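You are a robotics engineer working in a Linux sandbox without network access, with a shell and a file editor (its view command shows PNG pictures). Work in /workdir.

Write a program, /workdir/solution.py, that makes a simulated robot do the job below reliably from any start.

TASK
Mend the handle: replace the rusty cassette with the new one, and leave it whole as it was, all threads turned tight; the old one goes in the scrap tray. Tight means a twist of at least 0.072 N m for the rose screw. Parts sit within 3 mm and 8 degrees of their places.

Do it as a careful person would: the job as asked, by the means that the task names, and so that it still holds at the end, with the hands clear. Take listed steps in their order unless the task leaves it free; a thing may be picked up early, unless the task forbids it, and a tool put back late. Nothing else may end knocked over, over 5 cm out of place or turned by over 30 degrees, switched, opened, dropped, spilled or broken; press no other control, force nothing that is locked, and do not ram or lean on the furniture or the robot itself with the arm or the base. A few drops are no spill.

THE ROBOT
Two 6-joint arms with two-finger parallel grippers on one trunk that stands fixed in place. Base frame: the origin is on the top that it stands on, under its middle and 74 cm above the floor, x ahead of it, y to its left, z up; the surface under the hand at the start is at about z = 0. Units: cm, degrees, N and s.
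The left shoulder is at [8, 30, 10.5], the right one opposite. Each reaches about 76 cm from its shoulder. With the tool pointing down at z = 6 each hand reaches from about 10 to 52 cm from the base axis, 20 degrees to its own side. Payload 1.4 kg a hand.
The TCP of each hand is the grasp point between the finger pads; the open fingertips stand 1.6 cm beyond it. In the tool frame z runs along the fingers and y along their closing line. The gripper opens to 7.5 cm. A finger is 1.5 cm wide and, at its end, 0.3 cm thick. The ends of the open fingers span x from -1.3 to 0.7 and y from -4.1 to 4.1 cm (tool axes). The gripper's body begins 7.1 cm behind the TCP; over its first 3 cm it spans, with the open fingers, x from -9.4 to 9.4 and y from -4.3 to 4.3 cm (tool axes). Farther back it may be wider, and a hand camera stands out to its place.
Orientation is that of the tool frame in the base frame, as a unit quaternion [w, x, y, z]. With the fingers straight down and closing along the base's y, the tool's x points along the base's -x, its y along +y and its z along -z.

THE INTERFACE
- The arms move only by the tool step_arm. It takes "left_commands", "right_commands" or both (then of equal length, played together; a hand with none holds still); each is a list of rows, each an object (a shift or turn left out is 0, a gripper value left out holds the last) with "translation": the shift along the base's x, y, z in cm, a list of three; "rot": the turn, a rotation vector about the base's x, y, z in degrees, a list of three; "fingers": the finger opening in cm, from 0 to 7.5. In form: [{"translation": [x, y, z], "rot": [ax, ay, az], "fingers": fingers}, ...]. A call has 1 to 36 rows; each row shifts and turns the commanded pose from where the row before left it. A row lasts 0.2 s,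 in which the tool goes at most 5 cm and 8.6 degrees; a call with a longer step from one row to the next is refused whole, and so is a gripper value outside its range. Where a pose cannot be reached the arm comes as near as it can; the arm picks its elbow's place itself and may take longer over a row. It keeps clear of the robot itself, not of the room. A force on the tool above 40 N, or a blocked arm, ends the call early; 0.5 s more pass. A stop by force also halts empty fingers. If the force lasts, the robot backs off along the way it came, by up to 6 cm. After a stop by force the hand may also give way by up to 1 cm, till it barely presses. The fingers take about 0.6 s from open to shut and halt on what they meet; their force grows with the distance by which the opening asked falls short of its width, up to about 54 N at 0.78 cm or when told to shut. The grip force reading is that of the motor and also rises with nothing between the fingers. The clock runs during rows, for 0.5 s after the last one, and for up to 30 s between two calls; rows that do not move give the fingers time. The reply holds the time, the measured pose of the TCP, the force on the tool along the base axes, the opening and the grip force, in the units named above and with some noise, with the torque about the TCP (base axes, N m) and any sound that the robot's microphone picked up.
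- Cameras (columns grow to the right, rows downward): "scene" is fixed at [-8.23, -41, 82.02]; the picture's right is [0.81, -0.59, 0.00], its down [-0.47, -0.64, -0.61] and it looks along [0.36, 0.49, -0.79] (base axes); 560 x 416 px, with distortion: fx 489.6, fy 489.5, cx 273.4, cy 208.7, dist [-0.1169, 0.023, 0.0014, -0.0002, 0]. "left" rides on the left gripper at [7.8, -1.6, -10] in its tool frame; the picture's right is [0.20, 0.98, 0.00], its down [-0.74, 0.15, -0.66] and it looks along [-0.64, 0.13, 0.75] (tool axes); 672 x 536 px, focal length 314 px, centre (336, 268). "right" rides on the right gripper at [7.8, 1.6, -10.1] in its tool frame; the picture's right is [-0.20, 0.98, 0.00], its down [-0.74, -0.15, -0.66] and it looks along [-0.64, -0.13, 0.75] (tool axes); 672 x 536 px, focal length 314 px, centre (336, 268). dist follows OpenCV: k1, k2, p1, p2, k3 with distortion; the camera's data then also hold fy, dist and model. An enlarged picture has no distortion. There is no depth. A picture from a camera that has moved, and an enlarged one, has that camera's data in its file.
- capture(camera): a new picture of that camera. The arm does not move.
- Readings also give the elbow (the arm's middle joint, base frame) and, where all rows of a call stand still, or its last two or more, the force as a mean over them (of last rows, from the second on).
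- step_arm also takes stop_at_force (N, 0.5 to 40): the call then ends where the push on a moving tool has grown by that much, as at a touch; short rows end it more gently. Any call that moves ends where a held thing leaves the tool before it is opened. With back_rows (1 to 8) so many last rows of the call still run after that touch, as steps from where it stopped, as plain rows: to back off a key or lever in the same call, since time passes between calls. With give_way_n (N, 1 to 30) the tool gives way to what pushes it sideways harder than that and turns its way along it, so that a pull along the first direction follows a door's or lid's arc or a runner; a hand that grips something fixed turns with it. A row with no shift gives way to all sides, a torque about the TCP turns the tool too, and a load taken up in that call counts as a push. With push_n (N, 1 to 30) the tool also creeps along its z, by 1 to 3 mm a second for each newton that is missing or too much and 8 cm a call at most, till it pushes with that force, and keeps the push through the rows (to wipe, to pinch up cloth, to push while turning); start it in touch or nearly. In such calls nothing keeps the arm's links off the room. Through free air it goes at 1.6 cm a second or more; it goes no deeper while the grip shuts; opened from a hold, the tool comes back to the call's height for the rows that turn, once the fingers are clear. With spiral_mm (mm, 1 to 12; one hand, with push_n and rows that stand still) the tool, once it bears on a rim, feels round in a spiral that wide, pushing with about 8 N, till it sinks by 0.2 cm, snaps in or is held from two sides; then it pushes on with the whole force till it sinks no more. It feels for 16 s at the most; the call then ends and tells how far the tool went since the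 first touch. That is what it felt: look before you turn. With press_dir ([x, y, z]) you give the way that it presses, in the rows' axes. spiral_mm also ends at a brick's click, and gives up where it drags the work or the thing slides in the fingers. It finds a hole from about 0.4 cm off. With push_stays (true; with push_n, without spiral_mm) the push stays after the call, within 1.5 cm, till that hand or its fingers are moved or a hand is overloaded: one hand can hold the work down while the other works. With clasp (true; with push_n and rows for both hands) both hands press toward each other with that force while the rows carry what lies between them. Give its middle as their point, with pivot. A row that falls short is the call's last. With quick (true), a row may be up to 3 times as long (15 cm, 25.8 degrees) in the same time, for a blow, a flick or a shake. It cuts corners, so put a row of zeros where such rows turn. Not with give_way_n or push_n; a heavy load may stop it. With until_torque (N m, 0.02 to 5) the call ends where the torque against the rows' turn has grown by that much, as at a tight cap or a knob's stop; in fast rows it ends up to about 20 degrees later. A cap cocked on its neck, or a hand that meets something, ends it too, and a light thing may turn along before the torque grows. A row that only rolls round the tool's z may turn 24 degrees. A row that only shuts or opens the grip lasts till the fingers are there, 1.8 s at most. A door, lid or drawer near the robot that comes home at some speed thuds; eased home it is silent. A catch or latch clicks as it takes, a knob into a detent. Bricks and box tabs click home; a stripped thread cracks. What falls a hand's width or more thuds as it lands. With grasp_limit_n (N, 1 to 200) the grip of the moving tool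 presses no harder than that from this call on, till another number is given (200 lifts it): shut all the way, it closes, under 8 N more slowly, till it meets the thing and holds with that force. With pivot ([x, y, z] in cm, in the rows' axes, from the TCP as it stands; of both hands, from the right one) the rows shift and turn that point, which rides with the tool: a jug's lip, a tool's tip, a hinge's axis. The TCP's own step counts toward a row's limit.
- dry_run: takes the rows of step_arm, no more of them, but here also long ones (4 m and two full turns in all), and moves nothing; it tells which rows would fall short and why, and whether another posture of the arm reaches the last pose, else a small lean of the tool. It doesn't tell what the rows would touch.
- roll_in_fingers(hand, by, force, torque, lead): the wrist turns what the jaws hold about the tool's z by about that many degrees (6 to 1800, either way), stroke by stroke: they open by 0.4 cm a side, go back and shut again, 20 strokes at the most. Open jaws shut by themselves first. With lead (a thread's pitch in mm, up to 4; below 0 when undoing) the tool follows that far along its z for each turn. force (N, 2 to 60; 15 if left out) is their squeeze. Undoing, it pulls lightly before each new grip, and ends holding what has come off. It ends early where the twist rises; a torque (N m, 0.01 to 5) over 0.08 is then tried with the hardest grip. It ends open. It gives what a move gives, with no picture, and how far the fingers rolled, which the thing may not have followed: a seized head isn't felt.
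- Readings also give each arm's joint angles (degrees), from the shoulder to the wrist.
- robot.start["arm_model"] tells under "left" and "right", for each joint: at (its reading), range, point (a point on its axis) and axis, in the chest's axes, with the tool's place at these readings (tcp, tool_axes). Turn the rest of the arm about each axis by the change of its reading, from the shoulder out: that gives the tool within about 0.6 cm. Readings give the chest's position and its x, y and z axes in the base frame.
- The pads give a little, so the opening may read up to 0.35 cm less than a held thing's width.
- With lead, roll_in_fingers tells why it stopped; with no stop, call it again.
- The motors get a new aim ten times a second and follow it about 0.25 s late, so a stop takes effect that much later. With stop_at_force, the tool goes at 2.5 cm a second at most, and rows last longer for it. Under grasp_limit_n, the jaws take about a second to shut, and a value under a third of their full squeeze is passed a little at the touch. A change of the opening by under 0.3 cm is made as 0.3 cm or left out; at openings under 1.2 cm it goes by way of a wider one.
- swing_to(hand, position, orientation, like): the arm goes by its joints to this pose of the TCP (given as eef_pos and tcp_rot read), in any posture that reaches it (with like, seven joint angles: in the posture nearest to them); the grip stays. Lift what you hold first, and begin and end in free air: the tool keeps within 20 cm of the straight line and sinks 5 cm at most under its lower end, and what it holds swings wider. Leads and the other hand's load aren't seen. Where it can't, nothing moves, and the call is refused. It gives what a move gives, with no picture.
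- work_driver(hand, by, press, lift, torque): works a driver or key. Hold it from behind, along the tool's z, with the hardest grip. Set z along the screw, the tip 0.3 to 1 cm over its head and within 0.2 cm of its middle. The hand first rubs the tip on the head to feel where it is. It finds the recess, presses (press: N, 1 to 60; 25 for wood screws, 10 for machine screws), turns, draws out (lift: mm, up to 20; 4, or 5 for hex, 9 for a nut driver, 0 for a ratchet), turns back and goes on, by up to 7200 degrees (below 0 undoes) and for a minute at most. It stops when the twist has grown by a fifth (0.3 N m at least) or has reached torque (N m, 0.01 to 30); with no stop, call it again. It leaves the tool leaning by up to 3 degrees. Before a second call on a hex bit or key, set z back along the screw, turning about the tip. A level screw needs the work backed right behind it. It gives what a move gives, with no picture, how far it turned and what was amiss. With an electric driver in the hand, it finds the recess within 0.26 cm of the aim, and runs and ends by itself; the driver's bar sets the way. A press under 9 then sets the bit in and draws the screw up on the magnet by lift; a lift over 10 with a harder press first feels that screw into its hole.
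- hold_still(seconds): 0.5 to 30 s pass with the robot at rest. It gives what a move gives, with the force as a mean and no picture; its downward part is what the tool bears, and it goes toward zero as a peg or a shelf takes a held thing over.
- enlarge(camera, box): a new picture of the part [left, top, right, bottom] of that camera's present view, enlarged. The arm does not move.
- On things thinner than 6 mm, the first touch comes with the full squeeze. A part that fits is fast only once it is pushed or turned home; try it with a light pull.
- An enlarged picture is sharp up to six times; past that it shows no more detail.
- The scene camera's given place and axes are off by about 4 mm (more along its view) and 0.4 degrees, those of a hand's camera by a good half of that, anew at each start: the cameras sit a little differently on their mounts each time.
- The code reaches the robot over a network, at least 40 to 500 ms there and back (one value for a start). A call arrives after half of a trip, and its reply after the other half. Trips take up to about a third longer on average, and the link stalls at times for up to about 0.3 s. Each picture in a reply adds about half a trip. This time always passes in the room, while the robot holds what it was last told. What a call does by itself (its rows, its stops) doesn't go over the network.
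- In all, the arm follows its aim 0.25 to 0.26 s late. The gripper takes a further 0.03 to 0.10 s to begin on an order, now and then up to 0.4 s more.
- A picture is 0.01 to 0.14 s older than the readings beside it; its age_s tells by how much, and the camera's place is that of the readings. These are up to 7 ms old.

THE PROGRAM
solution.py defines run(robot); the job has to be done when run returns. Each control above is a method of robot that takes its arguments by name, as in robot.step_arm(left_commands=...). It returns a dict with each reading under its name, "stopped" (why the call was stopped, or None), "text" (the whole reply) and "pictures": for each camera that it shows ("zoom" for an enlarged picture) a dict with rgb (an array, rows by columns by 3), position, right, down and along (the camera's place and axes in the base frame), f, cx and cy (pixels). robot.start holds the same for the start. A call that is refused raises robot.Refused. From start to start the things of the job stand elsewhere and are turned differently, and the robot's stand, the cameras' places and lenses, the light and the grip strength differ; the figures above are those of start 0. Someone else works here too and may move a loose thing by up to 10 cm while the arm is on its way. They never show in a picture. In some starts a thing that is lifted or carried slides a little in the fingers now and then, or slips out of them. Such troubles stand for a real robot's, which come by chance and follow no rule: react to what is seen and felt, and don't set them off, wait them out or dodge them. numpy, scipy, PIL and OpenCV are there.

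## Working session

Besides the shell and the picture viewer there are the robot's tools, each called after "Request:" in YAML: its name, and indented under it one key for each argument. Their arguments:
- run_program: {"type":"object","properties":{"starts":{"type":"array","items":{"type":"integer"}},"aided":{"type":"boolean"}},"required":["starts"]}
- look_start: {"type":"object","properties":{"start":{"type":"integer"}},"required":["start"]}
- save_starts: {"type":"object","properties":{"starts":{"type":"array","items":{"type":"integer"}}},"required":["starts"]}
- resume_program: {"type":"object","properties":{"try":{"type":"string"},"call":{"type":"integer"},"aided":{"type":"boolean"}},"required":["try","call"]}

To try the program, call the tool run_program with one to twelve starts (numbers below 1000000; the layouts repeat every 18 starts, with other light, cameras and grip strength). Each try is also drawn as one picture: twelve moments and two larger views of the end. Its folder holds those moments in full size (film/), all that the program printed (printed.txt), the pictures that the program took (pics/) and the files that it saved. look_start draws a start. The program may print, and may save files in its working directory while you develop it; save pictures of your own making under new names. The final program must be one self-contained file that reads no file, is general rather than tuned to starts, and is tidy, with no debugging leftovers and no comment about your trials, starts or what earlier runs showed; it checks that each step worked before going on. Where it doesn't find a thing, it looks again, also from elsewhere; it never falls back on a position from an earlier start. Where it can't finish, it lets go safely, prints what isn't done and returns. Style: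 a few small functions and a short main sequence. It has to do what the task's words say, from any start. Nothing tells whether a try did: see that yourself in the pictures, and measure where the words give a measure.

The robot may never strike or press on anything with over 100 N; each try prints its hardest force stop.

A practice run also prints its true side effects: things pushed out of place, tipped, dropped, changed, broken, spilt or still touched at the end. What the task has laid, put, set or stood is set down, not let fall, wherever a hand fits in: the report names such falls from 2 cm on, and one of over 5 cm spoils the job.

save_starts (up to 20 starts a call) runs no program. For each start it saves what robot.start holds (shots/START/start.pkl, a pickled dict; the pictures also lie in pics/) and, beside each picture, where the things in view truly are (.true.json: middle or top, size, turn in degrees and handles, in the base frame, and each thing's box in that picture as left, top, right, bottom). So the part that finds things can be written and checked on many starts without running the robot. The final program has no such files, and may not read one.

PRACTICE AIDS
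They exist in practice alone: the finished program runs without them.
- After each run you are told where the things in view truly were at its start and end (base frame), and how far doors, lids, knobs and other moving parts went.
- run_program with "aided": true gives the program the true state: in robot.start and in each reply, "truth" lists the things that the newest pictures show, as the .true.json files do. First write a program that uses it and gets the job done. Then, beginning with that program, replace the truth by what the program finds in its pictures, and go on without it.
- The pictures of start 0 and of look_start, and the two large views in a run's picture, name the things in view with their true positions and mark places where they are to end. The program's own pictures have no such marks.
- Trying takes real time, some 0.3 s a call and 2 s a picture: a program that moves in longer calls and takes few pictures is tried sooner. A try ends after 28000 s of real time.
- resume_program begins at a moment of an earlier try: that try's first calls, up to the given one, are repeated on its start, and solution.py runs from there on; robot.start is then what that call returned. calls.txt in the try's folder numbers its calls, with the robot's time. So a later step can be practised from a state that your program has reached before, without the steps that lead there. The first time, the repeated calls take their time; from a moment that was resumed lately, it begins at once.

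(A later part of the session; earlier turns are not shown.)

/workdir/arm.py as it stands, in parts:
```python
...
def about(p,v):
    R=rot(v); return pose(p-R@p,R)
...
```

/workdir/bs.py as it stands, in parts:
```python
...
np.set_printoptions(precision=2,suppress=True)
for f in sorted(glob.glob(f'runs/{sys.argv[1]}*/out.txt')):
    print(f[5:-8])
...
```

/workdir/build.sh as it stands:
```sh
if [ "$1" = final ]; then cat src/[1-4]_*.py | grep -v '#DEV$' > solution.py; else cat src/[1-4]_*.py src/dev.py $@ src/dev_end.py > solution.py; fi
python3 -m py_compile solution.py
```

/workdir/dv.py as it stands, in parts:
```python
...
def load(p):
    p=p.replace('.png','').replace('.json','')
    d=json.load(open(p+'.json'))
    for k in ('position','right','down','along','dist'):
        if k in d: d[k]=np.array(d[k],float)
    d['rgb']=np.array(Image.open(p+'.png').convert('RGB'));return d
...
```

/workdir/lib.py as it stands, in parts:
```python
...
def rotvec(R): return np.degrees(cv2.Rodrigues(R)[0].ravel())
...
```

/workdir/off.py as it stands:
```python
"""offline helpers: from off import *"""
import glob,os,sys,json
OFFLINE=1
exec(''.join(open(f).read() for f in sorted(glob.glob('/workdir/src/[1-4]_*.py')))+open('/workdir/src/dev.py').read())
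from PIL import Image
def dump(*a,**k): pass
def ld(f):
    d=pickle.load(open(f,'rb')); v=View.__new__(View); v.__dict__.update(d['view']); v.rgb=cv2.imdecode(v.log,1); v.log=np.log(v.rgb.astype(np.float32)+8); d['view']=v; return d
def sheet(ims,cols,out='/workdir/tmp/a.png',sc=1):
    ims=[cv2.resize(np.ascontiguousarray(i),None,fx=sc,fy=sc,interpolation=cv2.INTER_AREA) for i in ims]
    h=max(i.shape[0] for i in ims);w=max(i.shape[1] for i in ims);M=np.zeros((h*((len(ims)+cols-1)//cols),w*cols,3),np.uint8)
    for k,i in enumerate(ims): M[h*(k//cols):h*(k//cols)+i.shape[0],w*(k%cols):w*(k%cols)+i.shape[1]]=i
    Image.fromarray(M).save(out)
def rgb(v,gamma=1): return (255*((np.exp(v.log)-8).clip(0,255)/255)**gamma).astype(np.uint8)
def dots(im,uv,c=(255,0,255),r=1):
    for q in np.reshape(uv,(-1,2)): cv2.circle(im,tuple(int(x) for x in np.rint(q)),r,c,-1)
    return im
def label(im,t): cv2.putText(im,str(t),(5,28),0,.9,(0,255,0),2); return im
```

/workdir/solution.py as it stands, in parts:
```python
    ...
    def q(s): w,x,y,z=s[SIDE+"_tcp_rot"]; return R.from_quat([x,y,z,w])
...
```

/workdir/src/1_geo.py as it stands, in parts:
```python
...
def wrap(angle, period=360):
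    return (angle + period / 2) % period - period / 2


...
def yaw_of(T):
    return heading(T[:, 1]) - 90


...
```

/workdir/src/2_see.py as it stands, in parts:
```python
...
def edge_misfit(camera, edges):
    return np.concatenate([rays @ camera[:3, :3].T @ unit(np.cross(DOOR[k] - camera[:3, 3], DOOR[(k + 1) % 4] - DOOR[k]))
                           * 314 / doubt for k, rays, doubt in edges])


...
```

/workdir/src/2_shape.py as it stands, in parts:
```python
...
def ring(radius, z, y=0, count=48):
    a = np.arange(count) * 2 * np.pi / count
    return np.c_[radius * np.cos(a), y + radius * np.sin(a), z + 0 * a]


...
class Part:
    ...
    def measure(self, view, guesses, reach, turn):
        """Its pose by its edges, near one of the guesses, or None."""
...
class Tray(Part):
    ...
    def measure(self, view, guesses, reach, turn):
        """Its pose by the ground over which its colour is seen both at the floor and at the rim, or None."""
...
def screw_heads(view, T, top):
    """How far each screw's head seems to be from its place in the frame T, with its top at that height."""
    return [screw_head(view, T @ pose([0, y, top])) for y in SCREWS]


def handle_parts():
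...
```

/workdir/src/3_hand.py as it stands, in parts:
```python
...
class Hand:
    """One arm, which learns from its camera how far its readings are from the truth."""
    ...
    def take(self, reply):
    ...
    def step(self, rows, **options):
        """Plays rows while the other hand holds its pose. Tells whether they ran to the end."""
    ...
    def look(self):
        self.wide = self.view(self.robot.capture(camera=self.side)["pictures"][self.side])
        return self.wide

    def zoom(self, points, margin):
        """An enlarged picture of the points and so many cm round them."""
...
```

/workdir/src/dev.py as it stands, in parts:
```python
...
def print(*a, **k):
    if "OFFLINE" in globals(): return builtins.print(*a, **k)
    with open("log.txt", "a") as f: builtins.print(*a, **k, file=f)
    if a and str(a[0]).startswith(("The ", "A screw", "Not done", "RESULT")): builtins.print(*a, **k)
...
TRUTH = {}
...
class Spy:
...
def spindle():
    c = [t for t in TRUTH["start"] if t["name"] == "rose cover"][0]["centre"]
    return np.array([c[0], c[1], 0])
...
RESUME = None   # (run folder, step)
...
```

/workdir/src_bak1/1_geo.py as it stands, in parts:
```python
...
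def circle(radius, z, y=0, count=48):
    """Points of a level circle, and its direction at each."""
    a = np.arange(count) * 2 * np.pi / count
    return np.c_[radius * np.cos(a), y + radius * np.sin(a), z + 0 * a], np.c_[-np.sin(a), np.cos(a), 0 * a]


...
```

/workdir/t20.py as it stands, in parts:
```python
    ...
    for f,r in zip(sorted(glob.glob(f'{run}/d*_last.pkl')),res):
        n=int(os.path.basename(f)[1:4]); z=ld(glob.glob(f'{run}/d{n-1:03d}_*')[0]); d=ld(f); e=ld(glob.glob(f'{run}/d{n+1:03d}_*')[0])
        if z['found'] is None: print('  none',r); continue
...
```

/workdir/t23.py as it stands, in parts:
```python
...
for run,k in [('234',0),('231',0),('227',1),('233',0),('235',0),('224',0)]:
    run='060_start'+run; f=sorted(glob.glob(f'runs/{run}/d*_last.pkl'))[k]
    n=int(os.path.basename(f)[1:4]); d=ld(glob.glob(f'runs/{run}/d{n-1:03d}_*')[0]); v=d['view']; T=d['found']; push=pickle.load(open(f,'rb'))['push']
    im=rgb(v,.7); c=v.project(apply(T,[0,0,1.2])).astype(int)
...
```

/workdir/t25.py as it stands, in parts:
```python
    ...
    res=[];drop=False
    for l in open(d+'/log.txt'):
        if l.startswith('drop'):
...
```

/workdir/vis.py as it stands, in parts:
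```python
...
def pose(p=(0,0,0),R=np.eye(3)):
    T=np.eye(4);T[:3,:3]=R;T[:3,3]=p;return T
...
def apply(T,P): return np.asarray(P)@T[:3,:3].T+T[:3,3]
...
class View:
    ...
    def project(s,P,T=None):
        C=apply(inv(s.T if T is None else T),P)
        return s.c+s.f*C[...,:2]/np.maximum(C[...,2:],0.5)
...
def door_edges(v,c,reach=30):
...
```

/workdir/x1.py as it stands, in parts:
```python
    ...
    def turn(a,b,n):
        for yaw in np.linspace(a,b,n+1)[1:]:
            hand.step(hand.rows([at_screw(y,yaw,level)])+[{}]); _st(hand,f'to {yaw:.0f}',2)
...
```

View /workdir/tmp/a.png

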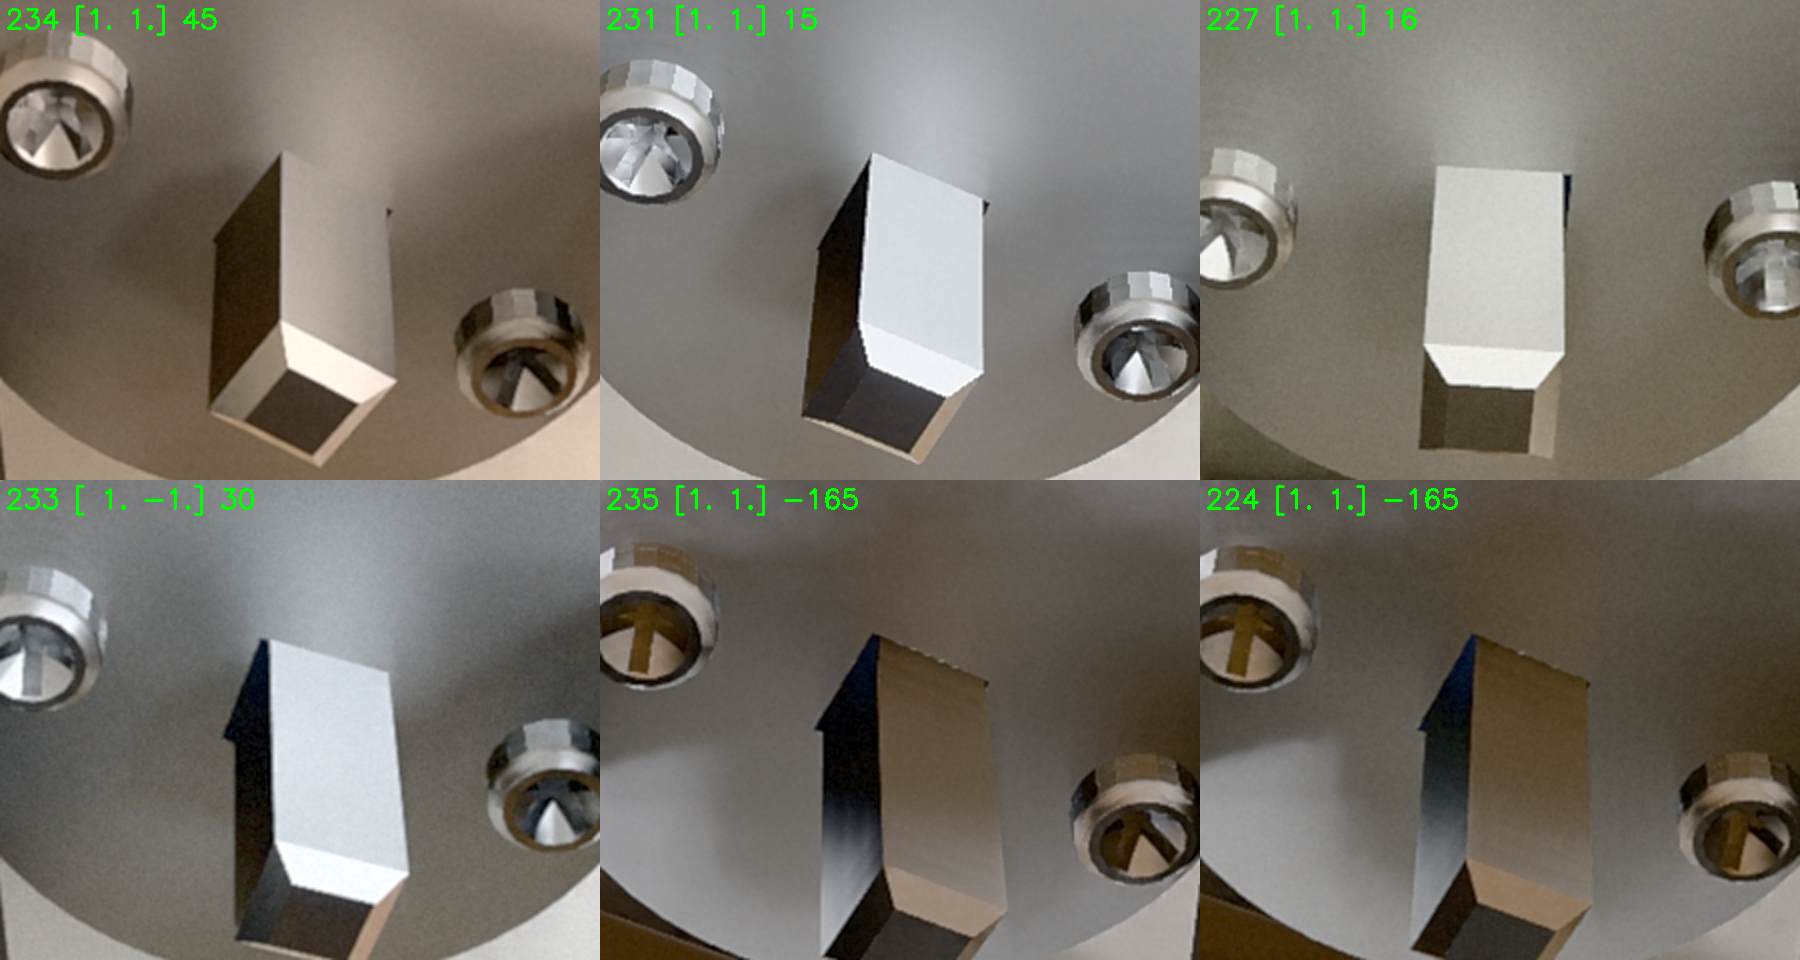

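```bash
cd /workdir; cat > t26.py <<'E'
from off import *
import re
def cam_fix(d):
    v,tool=d['view'],d['tool']; e=door_edges(v,10)
    f=least_squares(lambda x:np.r_[edge_misfit(pose(x[:3])@about(tool[:3,3],x[3:])@v.T,e),x/[.1,.1,.1,.4,.4,.4]],np.zeros(6),loss='soft_l1')
    return pose(f.x[:3])@about(tool[:3,3],f.x[3:])
rows=[]
for run in sorted(glob.glob(f'runs/{sys.argv[1]}*')):
    L=open(run+'/log.txt').read().split('\n'); res=[]; drop=None
    for l in L:
        if l.startswith('drop'):
            if drop: res.append(None)
            drop=[x for x in eval(l[15:l.rindex(')]')+2])[2:]]
        if l.startswith('truly') and drop:
            res.append((drop,eval(l[15:l.rindex(')]')+2])[2:])); drop=None
    for f,r in zip(sorted(glob.glob(f'{run}/d*_last.pkl')),res):
        n=int(os.path.basename(f)[1:4]); z=ld(glob.glob(f'{run}/d{n-1:03d}_*')[0]); d=ld(f); e=ld(glob.glob(f'{run}/d{n+1:03d}_*')[0])
        if z['found'] is None or r is None or len(r[0])<2: continue
        own=screw_heads(z['view'],z['found'],1.2); held=inv(z['tool'])@z['found']
        Rs=[(cam_fix(q)@q['tool']@held)[:3,:3] for q in (d,e)]
        rows.append(dict(run=run[5:],n=n,own=np.array(own),Rs=Rs,push=d['push'],yaw=yaw_of(d['tool']),side=d['side'],drop=r[0],end=r[1],held=held,dz=(e['tool']-d['tool'])[:3,3]))
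pickle.dump(rows,open(f'tmp/land{sys.argv[1]}.pkl','wb'))
E
OMP_NUM_THREADS=1 python3 t26.py 060; cat > t27.py <<'E'
from off import *
rows=pickle.load(open('tmp/land060.pkl','rb'))
for r in rows:
    out=[]
    for o,y in zip(r['own'],SCREWS):
        tips=[]
        for R in r['Rs']:
            yaw=wrap(yaw_of(pose(R=R)),180); c=r['push']*.04*(1-abs(yaw)/6); Y=y*np.sign(R[1,1])
            tips.append((c+R@(o+[0,y,-2.1]))[:2]-[0,Y])
        a=[s for s in r['drop'] if s[0][1]*Y>0]; b=[s for s in r['end'] if s[0][1]*Y>0 and abs(s[0][0])<1 and abs(s[0][1])<3]
        if not a: continue
        ok=b and b[0][1]==0 and b[0][2]==3.3
        spin=wrap(b[0][3]-a[0][3]) if b else 999
        out.append((Y,tips,ok,spin,b))
    for Y,tips,ok,spin,b in out:
        if not ok or abs(spin)>3: print(r['run'][-3:],r['n'],f"{r['yaw']:5.0f} {Y:+}",r['push'][:2].astype(int),(tips[0]*100).round().astype(int),(tips[1]*100).round().astype(int),'ok  ' if ok else 'MISS',f'spin {spin:4.0f}', (np.array(b[0][0][:2])-[0,Y]).round(1) if b and not ok else '', b[0][1] if b and not ok else '')
E
OMP_NUM_THREADS=1 python3 t27.py
```

```text
225 44   -44 +1.8 [1 1] [0 2] [1 2] MISS spin -116 [0.  0.1] 11
225 44   -44 -1.8 [1 1] [125  11] [127  11] MISS spin  -24 [ 0.1 -0.1] 11
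226 60   -14 +1.8 [-1 -1] [0 0] [ 0 -1] ok   spin    4  
227 53    16 -1.8 [1 1] [0 1] [0 1] MISS spin   32 [-0.1  0.1] 12
227 68    48 -1.8 [1 1] [ 0 -5] [ 0 -6] MISS spin  -45 [-0.1  0. ] 13
227 68    48 +1.8 [1 1] [-1  5] [0 4] ok   spin    7  
227 83    41 -1.8 [-1  1] [-1 -3] [ 1 -2] ok   spin  -51  
227 83    41 +1.8 [-1  1] [1 3] [0 4] MISS spin   22 [0.1 0.1] 20
227 98    48 -1.8 [-1  1] [0 4] [0 5] ok   spin  129  
227 98    48 +1.8 [-1  1] [-1 -4] [ 0 -3] MISS spin  -46 [-0.2  0.1] 17
227 113    41 -1.8 [1 1] [-1  4] [-1  5] MISS spin -115 [-0.1 -0.1] 4
227 113    41 +1.8 [1 1] [-1 -3] [-1 -2] MISS spin   11 [ 0.2 -0.1] 13
227 160    47 -1.8 [ 1 -1] [2 2] [2 2] MISS spin    7 [0.2 0.1] 15
227 160    47 +1.8 [ 1 -1] [0 0] [0 0] MISS spin   14 [0.1 0.1] 11
227 175    43 -1.8 [-1 -1] [12 -3] [12 -2] MISS spin  -75 [-0.2 -0.1] 17
227 175    43 +1.8 [-1 -1] [11  0] [10  1] ok   spin   -6  
227 190    48 -1.8 [1 1] [ 1 -5] [ 2 -5] ok   spin  -15  
227 190    48 +1.8 [1 1] [0 2] [1 2] ok   spin    8  
228 55    31 -1.8 [1 1] [1 1] [0 2] MISS spin   -4 [0.2 0.1] 15
229 39    30 +1.8 [1 1] [0 2] [1 2] ok   spin   10  
229 55   -15 +1.8 [1 1] [0 1] [0 1] ok   spin    5  
229 71     4 +1.8 [-1 -1] [0 8] [0 8] ok   spin  159  
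229 71     4 -1.8 [-1 -1] [ 0 -6] [ 1 -6] MISS spin  -10 [0.2 0.1] 13
229 86    24 +1.8 [-1 -1] [ 6 -7] [ 5 -7] MISS spin    5 [-0.4 -0.7] 3
229 86    24 -1.8 [-1 -1] [3 7] [3 7] ok   spin   29  
229 101    30 +1.8 [1 1] [ 0 11] [-1 13] MISS spin    1 [-0.4 -0.4] 4
229 101    30 -1.8 [1 1] [ 0 15] [ 1 17] MISS spin   -6 [-0.2 -0.1] 9
229 116    26 +1.8 [1 1] [ -7 -29] [ -6 -29] MISS spin   34 [0.2 0. ] 14
229 116    26 -1.8 [1 1] [-14  12] [-14  12] MISS spin  159 [-0.2  0. ] 20
229 131    31 -1.8 [ 1 -1] [ -4 -11] [ -5 -11] MISS spin    0 [-0.2  0.1] 9
229 146    34 +1.8 [ 1 -1] [-2 -9] [-2 -9] ok   spin   37  
230 36   -17 +1.8 [-1 -1] [ 2 -8] [ 2 -7] ok   spin  -11  
230 36   -17 -1.8 [-1 -1] [ 0 10] [ 0 10] ok   spin   14  
231 52    15 +1.8 [1 1] [ 1 -1] [ 1 -1] MISS spin -131 [-0.1  0. ] 11
231 52    15 -1.8 [1 1] [1 0] [ 2 -1] ok   spin  -13  
231 67  -138 +1.8 [1 1] [-2  2] [-3  2] ok   spin -161  
232 47    32 +1.8 [1 1] [-1 -1] [-1 -1] ok   spin  -13  
232 47    32 -1.8 [1 1] [1 2] [1 2] ok   spin    6  
233 42    30 +1.8 [ 1 -1] [0 1] [0 1] MISS spin  -54 [-0.1  0. ] 15
233 42    30 -1.8 [ 1 -1] [-2  0] [-2  0] ok   spin   -9  
233 57    28 +1.8 [ 1 -1] [1 5] [2 6] ok   spin  -44  
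233 57    28 -1.8 [ 1 -1] [ 2 -7] [ 3 -7] MISS spin    3 [-0.2  0. ] 15
233 72    33 -1.8 [1 1] [2 0] [-1 -1] ok   spin  -10  
233 104    32 +1.8 [1 1] [-2 -1] [-2 -1] ok   spin  -40  
233 104    32 -1.8 [1 1] [1 1] [1 1] MISS spin -179 [0.2 0. ] 15
233 129    31 +1.8 [-1  1] [ 0 -2] [ 1 -1] MISS spin    5 [0.1 0. ] 11
233 129    31 -1.8 [-1  1] [1 4] [1 5] MISS spin  -19 [0.2 0. ] 16
233 144    -1 +1.8 [-1  1] [ 9 -2] [ 9 -1] MISS spin   13 [-0.2  0.1] 16
233 144    -1 -1.8 [-1  1] [10  2] [11  2] ok   spin   10  
233 159    -4 +1.8 [-1 -1] [ 1 -7] [-1 -8] ok   spin -171  
233 159    -4 -1.8 [-1 -1] [2 6] [2 6] MISS spin   37 [-0.2 -0.1] 12
234 38    45 +1.8 [1 1] [0 1] [0 1] MISS spin    2 [-0.1 -0.1] 11
234 55    40 +1.8 [1 1] [ -1 -16] [  0 -16] MISS spin  999  
234 55    40 -1.8 [1 1] [ 1 18] [ 1 18] MISS spin  999  
235 49  -165 +1.8 [1 1] [1 2] [1 0] ok   spin   19  
```

```bash
cd /workdir; cat > t28.py <<'E'
from off import *
import matplotlib; matplotlib.use('Agg'); import matplotlib.pyplot as plt
rows=pickle.load(open('tmp/land060.pkl','rb'))
P=[]
for r in rows:
    for o,y in zip(r['own'],SCREWS):
        tips=[];tl=[]
        for R in r['Rs']:
            yaw=wrap(yaw_of(pose(R=R)),180); c=r['push']*.04*(1-abs(yaw)/6); Y=y*np.sign(R[1,1])
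            tips.append((c+R@(o+[0,y,-2.1]))[:2]-[0,Y]); tl.append(np.degrees(R[:2,2]))
        a=[s for s in r['drop'] if s[0][1]*Y>0]; b=[s for s in r['end'] if s[0][1]*Y>0 and abs(s[0][0])<1 and abs(s[0][1])<3]
        if not a: continue
        ok=bool(b and b[0][1]==0 and b[0][2]==3.3)
        spin=wrap(b[0][3]-a[0][3]) if b else 999
        e=np.mean(tips,0); t=np.mean(tl,0)
        P.append((norm(e),norm(t),ok,abs(spin),*e,*t,r['yaw'],np.sign(Y)))
P=np.array(P); P=P[P[:,0]<.2]
f,ax=plt.subplots(1,3,figsize=(18,6))
col=['r' if not p[2] else 'orange' if p[3]>3 else 'g' for p in P]
ax[0].scatter(P[:,0],P[:,1],c=col);ax[0].set_xlabel('err');ax[0].set_ylabel('tilt')
ax[1].scatter(P[:,4],P[:,5],c=col);ax[1].set_title('err xy')
ax[2].scatter(P[:,6]+.03*P[:,9],P[:,7],c=col);ax[2].set_title('tilt xy')
plt.tight_layout();plt.savefig('tmp/a.png',dpi=80)
E
OMP_NUM_THREADS=1 python3 t28.py
```

```text
Traceback (most recent call last):
  File "/workdir/t28.py", line 2, in <module>
    import matplotlib; matplotlib.use('Agg'); import matplotlib.pyplot as plt
    ^^^^^^^^^^^^^^^^^
ModuleNotFoundError: No module named 'matplotlib'
```

View /workdir/tmp/a.png

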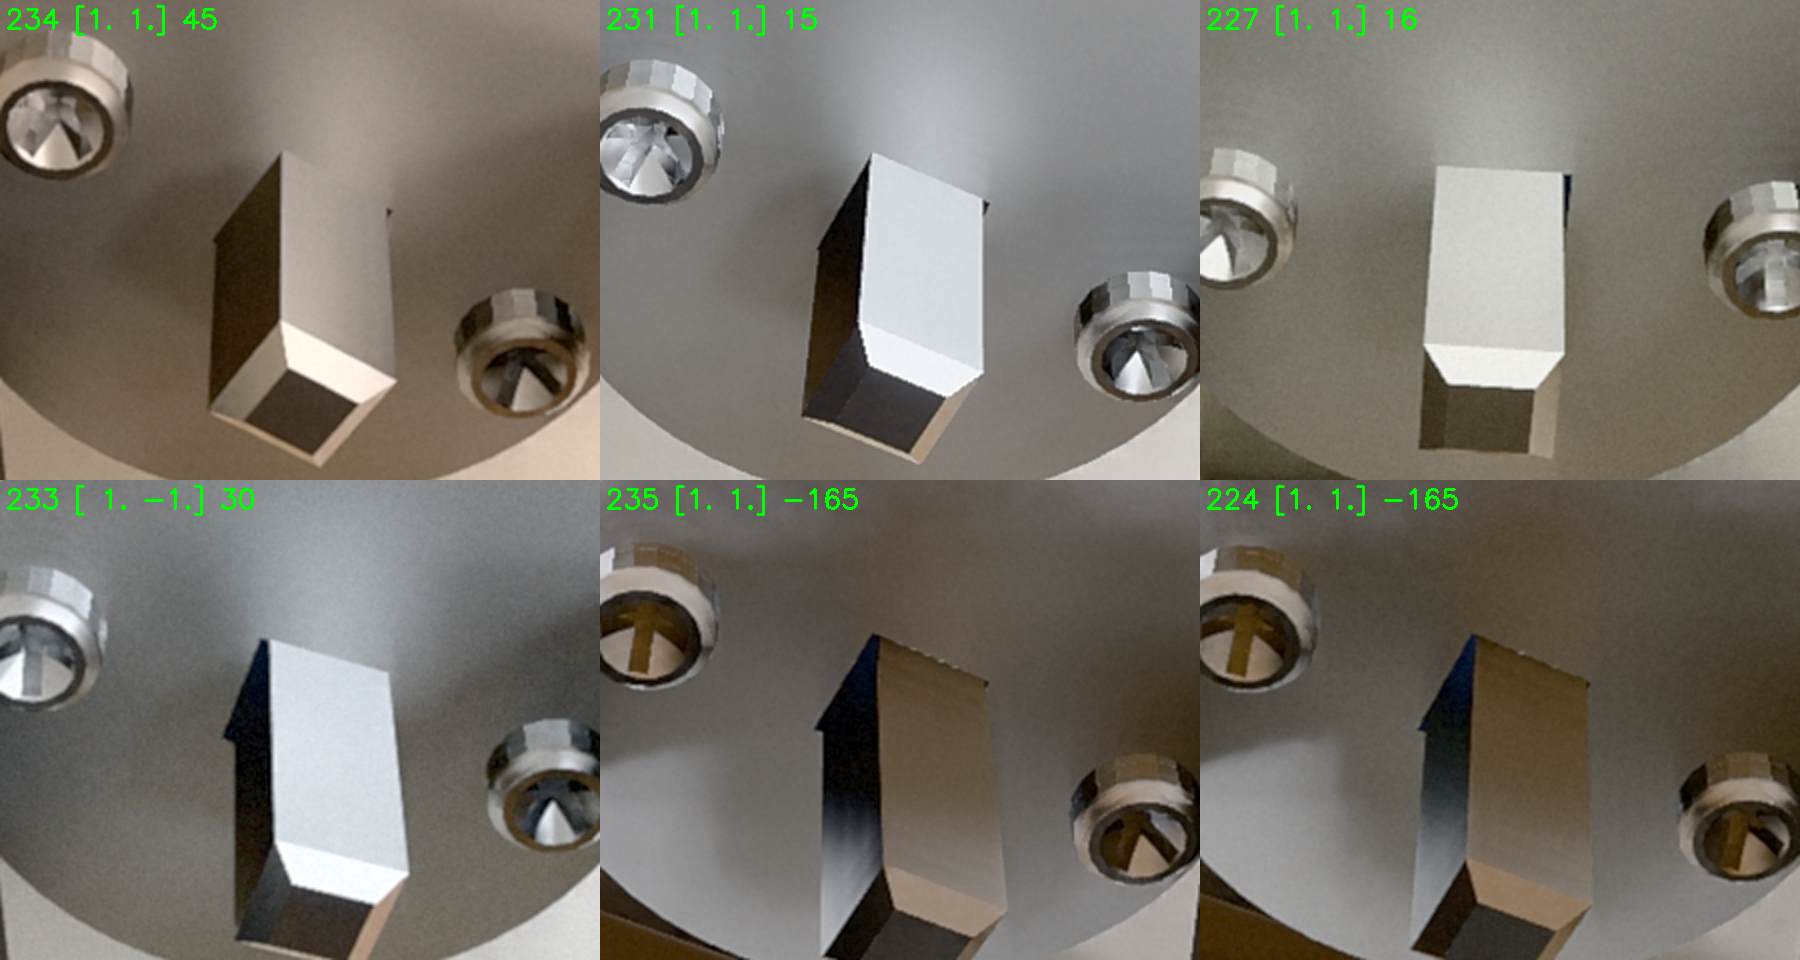

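```bash
cd /workdir; python3 - <<'E'
s=open('t28.py').read()
s=s.replace("import matplotlib; matplotlib.use('Agg'); import matplotlib.pyplot as plt\n","")
s=s[:s.index("f,ax=")]+'''
col=[(255,0,0) if not p[2] else (255,160,0) if p[3]>3 else (0,160,0) for p in P]
def plot(x,y,xr,yr,t,gx,gy):
    im=np.full((480,480,3),255,np.uint8); X=lambda v:int((v-xr[0])/(xr[1]-xr[0])*480); Y=lambda v:int(480-(v-yr[0])/(yr[1]-yr[0])*480)
    for g in np.arange(-10,11): cv2.line(im,(X(g*gx),0),(X(g*gx),480),(210 if g else 90,)*3); cv2.line(im,(0,Y(g*gy)),(480,Y(g*gy)),(210 if g else 90,)*3)
    for a,b,c in zip(x,y,col): cv2.circle(im,(X(a),Y(b)),4,c,-1)
    cv2.putText(im,t,(5,20),0,.6,(0,0,0),1); return im
sheet([plot(P[:,0],P[:,1],(-.01,.16),(-.2,4.5),'err(.05) vs tilt(1)',.05,1),plot(P[:,4],P[:,5],(-.13,.13),(-.13,.13),'err xy (.05)',.05,.05),plot(P[:,6]+.04*P[:,9],P[:,7],(-3.5,3.5),(-3.5,3.5),'tilt xy (1)',1,1)],3)
'''
open('t28.py','w').write(s)
E
OMP_NUM_THREADS=1 python3 t28.py
```

```text
(no output)
```

View /workdir/tmp/a.png

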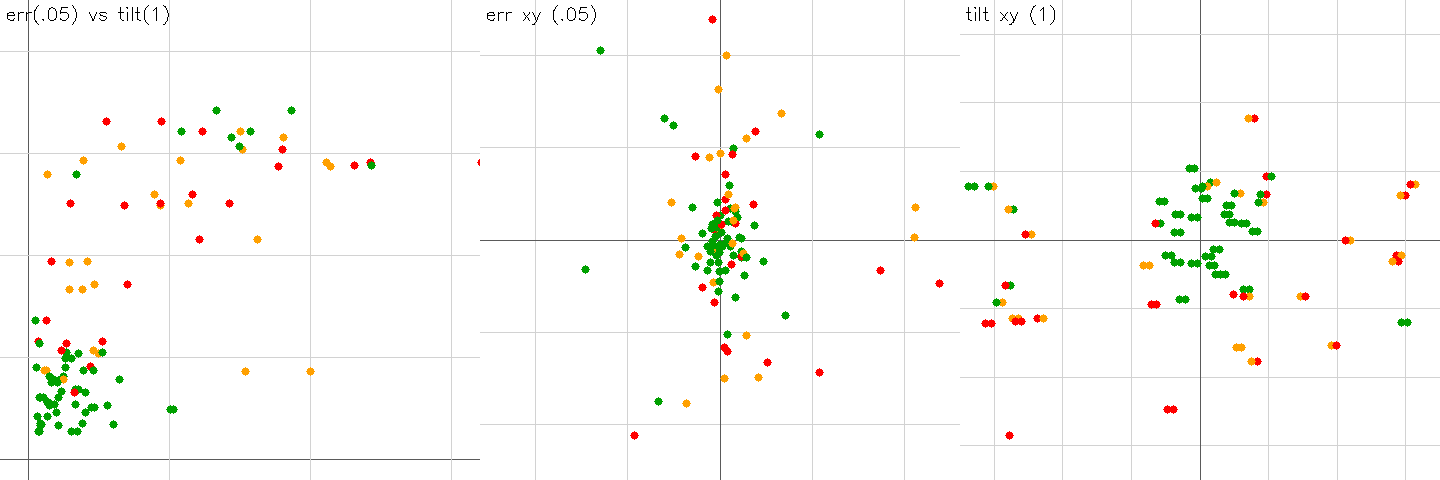

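```bash
cd /workdir
python3 - <<'E'
import glob,json
out={}
for d in sorted(glob.glob('/workdir/runs/060_*')):
    C=[l.split() for l in open(d+'/calls.txt')]; names=[c[3] for c in C]
    calls=[float(C[i+2][1]) for i in range(len(C)-4) if names[i:i+5]==['enlarge','capture','enlarge','step_arm','capture'] and names[i-1]=='step_arm' and names[i-2]=='capture']
    for c,f in zip(calls,sorted(glob.glob(d+'/d*_last.pkl'))): out[f'{c:.1f}']=f
json.dump(out,open('/workdir/tmp/land2.json','w'))
E
cat > b3.py <<'E'
import json, os
FLIPS=[(1,1),(-1,1),(1,-1),(-1,-1),(-1,-1),(1,-1),(-1,1),(-1,-1)]
def _run(robot):
    global RESUME
    L=json.load(open('/workdir/tmp/land2.json')); f=L[min(L,key=lambda k:abs(float(k)-robot.start["time_s"]))]
    d=pickle.load(open(f,'rb')); RESUME=(os.path.basename(os.path.dirname(f)),0)
    spy=Spy(robot); hand=Hand(spy,d['side']); hand.origin=d['origin']; hand.error=d['error']; hand.take(robot.start); hand.learnt_at=hand.q
    plate=handle_parts()[2]; held=d['held']; push=d['push'].copy(); S=spindle()
    def go(t=(0,0,0),r=(0,0,0)): hand.step([{"translation":list(map(float,t)),"rot":list(map(float,r))},{}])
    def fix():
        v,tool=hand.look(),hand.tool; e=door_edges(v,10)
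        x=least_squares(lambda x:np.r_[edge_misfit(pose(x[:3])@about(tool[:3,3],x[3:])@v.T,e),x/[.1,.1,.1,.4,.4,.4]],np.zeros(6),loss='soft_l1').x
        return rot(x[3:])@tool[:3,:3]
    def truth():
        t=sorted(((np.array(t["centre"])-S,t["tilt"],t["foot_top_z"][0],t["yaw"]) for t in TRUTH["now"] if t["name"]=="rose screw" and t["centre"][2]>4),key=lambda t:-t[0][1])
        return t
    for k,flip in enumerate(FLIPS):
        T=hand.tool@held; view=hand.zoom(apply(T,plate.bodies[0]),1.3); T=plate.measure(view,[T],1,10)
        own=np.array(screw_heads(view,T,1.2)); held=inv(hand.tool)@T
        base=round(yaw_of(T)/180)*180; yaw=np.clip(np.degrees((own[0]-own[1])[0]/3.6),-5,5)
        new=push*[*flip,0]
        if k: go((new-push)*PUSH+[0,0,-.65])
        push=new; want=rot([0,0,base+yaw])
        for n in range(6):
            R=fix()@held[:3,:3]; turn=rotvec(want@R.T)
            if norm(turn[:2])<.22 and abs(turn[2])<.6: break
            if n<5: go(r=turn)
        a=truth(); z=hand.tool[2,3]+held[2,3]*-1
        go([0,0,-.95]); R2=fix()@held[:3,:3]; hand.zoom([0,0,5.5],3.5); b=truth()
        heads=[(push*.035+R@(o+[0,y,0]))[:2]-[0,y*np.sign(R[1,1])] for o,y in zip(own,SCREWS)]
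        if R[1,1]<0: heads=heads[::-1]
        ok=len(b)==2 and all(x[1]==0 and x[2]==3.3 for x in b)
        print("RESULT",k,push[:2].astype(int),n,'foot',a[0][2],'tilt',np.degrees(R[:2,2]).round(1),np.degrees(R2[:2,2]).round(1),'heads',(np.ravel(heads)*100).round().astype(int),'ok' if ok else 'MISS',[f'{q[1]}/{wrap(q[3]-p[3]):.0f}' for p,q in zip(a,b)])
        if not ok: break
        go([0,0,.8]); go([0,0,.8])
E
sh build.sh b3.py
```

```text
(no output)
```

Request:
resume_program:
  try: "060_start234"
  call: 320
  aided: true

```text
start 234: the program ran to its end; ended at 640 s after 0 calls; force stops 0; side effects: handle plate is still touched; picture: runs/078_start234/film.png
truly, at the start (base frame, cm): rose cover middle [23.0, -12.5, 4.8], turned -90.0 degrees; door lever middle [23.0, -7.6, 8.1], turned -90.0 degrees; handle scrap top [33.6, 15.8, 0.4], turned -76.0 degrees; scrap tray middle [33.6, 15.8, 1.1], turned -76.0 degrees; door handle leaflet middle [54.1, 4.1, 13.3], turned -96.0 degrees; cross screwdriver middle [12.7, 7.0, 1.5], turned -109.0 degrees
truly, at the end (base frame, cm): new cassette middle [23.0, -12.5, 4.0], turned -90.0 degrees; rose plate middle [23.0, -12.5, 6.1], turned -90.0 degrees; rose screw middle [23.0, -10.7, 5.5], turned 7.0 degrees; rose screw middle [23.0, -14.3, 5.5], turned -106.0 degrees; rose cover middle [19.1, -5.5, 4.8], turned -60.0 degrees; door lever middle [17.4, -15.1, 2.8], turned -90.0 degrees; rusty cassette middle [32.4, 16.5, 0.9], turned -60.0 degrees; handle scrap top [33.6, 15.8, 0.4], turned -76.0 degrees; cross screwdriver middle [12.7, 7.0, 1.5], turned -109.0 degrees; scrap tray middle [33.6, 15.8, 1.1], turned -76.0 degrees; door handle leaflet middle [54.1, 4.1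, 13.3], turned -96.0 degrees
RESULT CRASH KeyError('left') None
```

```bash
cd /workdir; tail -12 runs/078_start234/log.txt; grep -n "Job(\|^def run\|^_run\|def _run" solution.py
```

```text
         ~~~~^^^^^^^
  File "solution.py", line 1360, in run
    job = Job(robot)
  File "solution.py", line 876, in __init__
    self.hands = [Hand(robot, side) for side in ("left", "right")]
                  ~~~~^^^^^^^^^^^^^
  File "solution.py", line 553, in __init__
    self.wide = self.view(robot.start["pictures"][side])
                          ~~~~~~~~~~~~~~~~~~~~~~~^^^^^^
KeyError: 'left'

RESULT CRASH KeyError('left') None
1358:def run(robot):
1360:    job = Job(robot)
1460:def _run(robot):
1494:_run = run
1495:def run(robot):
```

```bash
cd /workdir; sed -i 's/^def _run(robot):/def run(robot):/' b3.py; sh build.sh b3.py
```

```text
(no output)
```

Request:
resume_program:
  try: "060_start234"
  call: 320
  aided: true

```text
start 234: the program ran to its end; ended at 655 s after 21 calls; force stops 0; side effects: handle plate is still touched; picture: runs/079_start234/film.png
truly, at the start (base frame, cm): rose cover middle [23.0, -12.5, 4.8], turned -90.0 degrees; door lever middle [23.0, -7.6, 8.1], turned -90.0 degrees; handle scrap top [33.6, 15.8, 0.4], turned -76.0 degrees; scrap tray middle [33.6, 15.8, 1.1], turned -76.0 degrees; door handle leaflet middle [54.1, 4.1, 13.3], turned -96.0 degrees; cross screwdriver middle [12.7, 7.0, 1.5], turned -109.0 degrees
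truly, at the end (base frame, cm): new cassette middle [23.0, -12.5, 4.0], turned -91.0 degrees; rose plate middle [23.0, -12.5, 5.1], turned -90.0 degrees; rose screw middle [23.0, -10.7, 4.7], turned 38.0 degrees; rose screw middle [22.8, -14.4, 4.7], turned -120.0 degrees; rose cover middle [19.1, -5.5, 4.8], turned -60.0 degrees; door lever middle [17.4, -15.1, 2.8], turned -90.0 degrees; rusty cassette middle [32.4, 16.5, 0.9], turned -60.0 degrees; handle scrap top [33.6, 15.8, 0.4], turned -76.0 degrees; cross screwdriver middle [12.7, 7.0, 1.5], turned -109.0 degrees; scrap tray middle [33.6, 15.8, 1.1], turned -76.0 degrees; door handle leaflet middle [54.1, 4.1, 13.3], turned -96.0 degrees
RESULT 0 [1 1] 2 foot 3.9 tilt [ 0. -0.] [-0.1 -0.1] heads [3 4 4 2] ok ['0/0', '0/0']
RESULT 1 [-1  1] 2 foot 3.9 tilt [-0.1 -0.1] [-0.2 -0.1] heads [-5  0 -5  1] MISS ['0/31', '8/-14']
RESULT ended 654.1
```

Request:
resume_program:
  try: "060_start231"
  call: 344
  aided: true

```text
start 231: the program ran to its end; ended at 686 s after 9 calls; force stops 0; side effects: handle plate is still touched; picture: runs/080_start231/film.png
truly, at the start (base frame, cm): new cassette middle [33.9, -24.7, 0.5], turned -72.0 degrees; rose cover middle [28.0, -2.5, 4.8], turned -90.0 degrees; door lever middle [28.0, 2.4, 8.1], turned -90.0 degrees; handle scrap top [41.0, 29.5, 0.4], turned -63.0 degrees; scrap tray middle [41.0, 29.5, 1.1], turned -63.0 degrees; cross screwdriver middle [21.2, 32.2, 1.5], turned -122.0 degrees; door handle leaflet middle [57.2, -4.7, 13.3], turned -95.0 degrees
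truly, at the end (base frame, cm): new cassette middle [28.0, -2.5, 4.0], turned -89.0 degrees; rose plate middle [28.0, -2.5, 5.4], turned -90.0 degrees; rose screw middle [28.1, -0.7, 4.9], turned -64.0 degrees; rose screw middle [28.1, -4.2, 4.9], turned 51.0 degrees; rose cover middle [28.1, 9.4, 4.8], turned -90.0 degrees; door lever middle [22.3, -5.4, 2.8], turned -90.0 degrees; rusty cassette middle [39.3, 30.0, 0.9], turned -30.0 degrees; handle scrap top [41.0, 29.5, 0.4], turned -63.0 degrees; door handle leaflet middle [57.2, -4.7, 13.3], turned -95.0 degrees; scrap tray middle [41.0, 29.5, 1.1], turned -63.0 degrees; cross screwdriver middle [21.2, 32.2, 1.5], turned -122.0 degrees
RESULT 0 [1 1] 2 foot 4.1 tilt [ 0.1 -0.2] [ 0.1 -0.2] heads [4 6 3 4] MISS ['11/-33', '11/67']
RESULT ended 684.8
```

Request:
resume_program:
  try: "060_start233"
  call: 377
  aided: true

```text
start 233: the program ran to its end; ended at 672 s after 9 calls; force stops 0; side effects: handle plate is still touched; picture: runs/081_start233/film.png
truly, at the start (base frame, cm): new cassette middle [27.1, -38.9, 0.5], turned 119.0 degrees; rose cover middle [33.0, -17.5, 4.8], turned -90.0 degrees; door lever middle [33.0, -12.6, 8.1], turned -90.0 degrees; handle scrap top [50.7, 11.6, 0.4], turned -58.0 degrees; door handle leaflet middle [61.9, -22.7, 13.3], turned -106.0 degrees; scrap tray middle [50.7, 11.6, 1.1], turned -58.0 degrees; cross screwdriver middle [22.3, 1.5, 1.5], turned -106.0 degrees
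truly, at the end (base frame, cm): new cassette middle [33.0, -17.5, 4.0], turned 91.0 degrees; rose plate middle [33.0, -17.5, 5.1], turned -90.0 degrees; rose screw middle [33.1, -15.8, 4.7], turned 4.0 degrees; rose screw middle [33.0, -19.3, 4.7], turned 5.0 degrees; rose cover middle [29.2, -10.5, 4.8], turned -61.0 degrees; door lever middle [27.5, -20.2, 2.8], turned -91.0 degrees; rusty cassette middle [49.4, 12.2, 0.9], turned -60.0 degrees; handle scrap top [50.7, 11.6, 0.4], turned -58.0 degrees; cross screwdriver middle [22.3, 1.5, 1.5], turned -106.0 degrees; door handle leaflet middle [61.9, -22.7, 13.3], turned -106.0 degrees; scrap tray middle [50.7, 11.6, 1.1], turned -58.0 degrees
RESULT 0 [ 1 -1] 2 foot 3.8 tilt [ 0.  -0.1] [ 0. -0.] heads [ 3 -5  1 -6] MISS ['5/30', '0/-12']
RESULT ended 671.5
```

Request:
resume_program:
  try: "060_start227"
  call: 367
  aided: true

```text
start 227: the program ran to its end; ended at 655 s after 25 calls; force stops 0; side effects: handle plate is still touched; picture: runs/082_start227/film.png
truly, at the start (base frame, cm): new cassette middle [18.8, -15.7, 0.5], turned 123.0 degrees; rose cover middle [28.0, -2.5, 4.8], turned -90.0 degrees; door lever middle [28.0, 2.4, 8.1], turned -90.0 degrees; handle scrap top [36.3, 30.4, 0.4], turned -90.0 degrees; scrap tray middle [36.3, 30.4, 1.1], turned -90.0 degrees; cross screwdriver middle [20.8, 21.8, 1.5], turned -56.0 degrees; door handle leaflet middle [60.0, -3.4, 13.3], turned -94.0 degrees
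truly, at the end (base frame, cm): new cassette middle [28.0, -2.5, 4.0], turned 90.0 degrees; rose plate middle [28.0, -2.5, 5.0], turned 90.0 degrees; rose screw middle [27.8, -4.2, 4.9], turned -178.0 degrees; rose screw middle [28.0, -0.7, 4.7], turned -73.0 degrees; rose cover middle [24.1, 4.5, 4.8], turned -86.0 degrees; door lever middle [33.8, -5.3, 2.8], turned -90.0 degrees; rusty cassette middle [34.7, 30.5, 0.9], turned -89.0 degrees; handle scrap top [36.3, 30.4, 0.4], turned -90.0 degrees; scrap tray middle [36.3, 30.4, 1.1], turned -90.0 degrees; cross screwdriver middle [20.8, 21.8, 1.5], turned -56.0 degrees; door handle leaflet middle [60.0, -3.4, 13.3], turned -94.0 degrees
RESULT 0 [1 1] 3 foot 3.8 tilt [-0.   0.1] [-0.   0.1] heads [3 3 3 3] ok ['0/0', '0/0']
RESULT 1 [-1  1] 3 foot 3.7 tilt [-0.2  0. ] [ 0.1 -0.1] heads [-6 -1 -5  0] MISS ['0/98', '12/-26']
RESULT ended 654.8
```

Request:
resume_program:
  try: "060_start228"
  call: 366
  aided: true

```text
start 228: the program ran to its end; ended at 614 s after 19 calls; force stops 0; side effects: handle plate is still touched; picture: runs/083_start228/film.png
truly, at the start (base frame, cm): new cassette middle [32.7, -25.4, 0.5], turned -123.0 degrees; rose cover middle [23.0, -22.5, 4.8], turned -90.0 degrees; door lever middle [23.0, -17.6, 8.1], turned -90.0 degrees; handle scrap top [33.5, 0.7, 0.4], turned -90.0 degrees; door handle leaflet middle [57.0, -5.0, 13.3], turned -84.0 degrees; scrap tray middle [33.5, 0.7, 1.1], turned -90.0 degrees; cross screwdriver middle [15.1, 4.8, 1.5], turned -84.0 degrees
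truly, at the end (base frame, cm): new cassette middle [23.0, -22.5, 4.0], turned -90.0 degrees; rose plate middle [23.0, -22.5, 5.0], turned -89.0 degrees; rose screw middle [23.0, -20.7, 4.7], turned 9.0 degrees; rose screw middle [23.1, -24.2, 4.9], turned -103.0 degrees; rose cover middle [19.0, -15.6, 4.8], turned -60.0 degrees; door lever middle [17.2, -25.4, 2.8], turned -90.0 degrees; rusty cassette middle [33.1, -0.3, 0.9], turned -60.0 degrees; handle scrap top [33.5, 0.7, 0.4], turned -90.0 degrees; scrap tray middle [33.5, 0.7, 1.1], turned -90.0 degrees; cross screwdriver middle [15.1, 4.8, 1.5], turned -84.0 degrees; door handle leaflet middle [57.0, -5.0, 13.3], turned -84.0 degrees
RESULT 0 [1 1] 1 foot 3.9 tilt [-0.1 -0.1] [ 0.1 -0.1] heads [-1  3 -1  3] ok ['0/0', '0/0']
RESULT 1 [-1  1] 2 foot 3.8 tilt [ 0.  -0.1] [-0.  -0.1] heads [-6  0 -6  0] MISS ['0/5', '15/-37']
RESULT ended 613.2
```

Request:
resume_program:
  try: "060_start225"
  call: 435
  aided: true

```text
start 225: the program ran to its end; ended at 784 s after 11 calls; force stops 0; side effects: handle plate is still touched; picture: runs/084_start225/film.png
truly, at the start (base frame, cm): new cassette middle [31.0, -16.8, 0.5], turned 157.0 degrees; rose cover middle [33.0, -7.5, 4.8], turned -90.0 degrees; door lever middle [33.0, -2.6, 8.1], turned -90.0 degrees; handle scrap top [41.6, 19.9, 0.4], turned -116.0 degrees; scrap tray middle [41.6, 19.9, 1.1], turned -116.0 degrees; cross screwdriver middle [26.9, 26.5, 1.5], turned -66.0 degrees; door handle leaflet middle [61.3, 6.0, 13.3], turned -90.0 degrees
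truly, at the end (base frame, cm): new cassette middle [33.0, -7.5, 4.0], turned -95.0 degrees; rose plate middle [33.0, -7.5, 5.1], turned -95.0 degrees; rose screw middle [33.0, -5.7, 4.7], turned -146.0 degrees; rose screw middle [32.9, -19.6, 0.3], turned -32.0 degrees; rose cover middle [29.0, -0.4, 4.8], turned -120.0 degrees; door lever middle [38.6, -10.2, 2.8], turned -91.0 degrees; rusty cassette middle [40.5, 20.3, 0.9], turned -60.0 degrees; handle scrap top [41.6, 19.9, 0.4], turned -116.0 degrees; cross screwdriver middle [26.9, 26.5, 1.5], turned -66.0 degrees; scrap tray middle [41.6, 19.9, 1.1], turned -116.0 degrees; door handle leaflet middle [61.3, 6.0, 13.3], turned -90.0 degrees
RESULT 0 [1 1] 3 foot 3.9 tilt [-0.   0.2] [-0.2  0. ] heads [ 20  -1 110  -4] MISS ['0/-11']
RESULT ended 784.1
```

```bash
cd /workdir
cat > t29.py <<'E'
from off import *
ims=[]
for run,n in [('225',44),('227',98),('234',38),('231',67)]:
    for m in (n-1,):
        d=ld(glob.glob(f'runs/060_start{run}/d{m:03d}_*')[0]); v=d['view']; T=d['found']; im=rgb(v,.7)
        for o,y in zip(screw_heads(v,T,1.2),SCREWS): dots(im,v.project(apply(T,ring(.33,1.2,y,16)+o)),r=1)
        ims.append(label(im,f'{run} {yaw_of(d["tool"]):.0f} {d["side"]}'))
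sheet(ims,2)
E
OMP_NUM_THREADS=1 python3 t29.py
```

```text
(no output)
```

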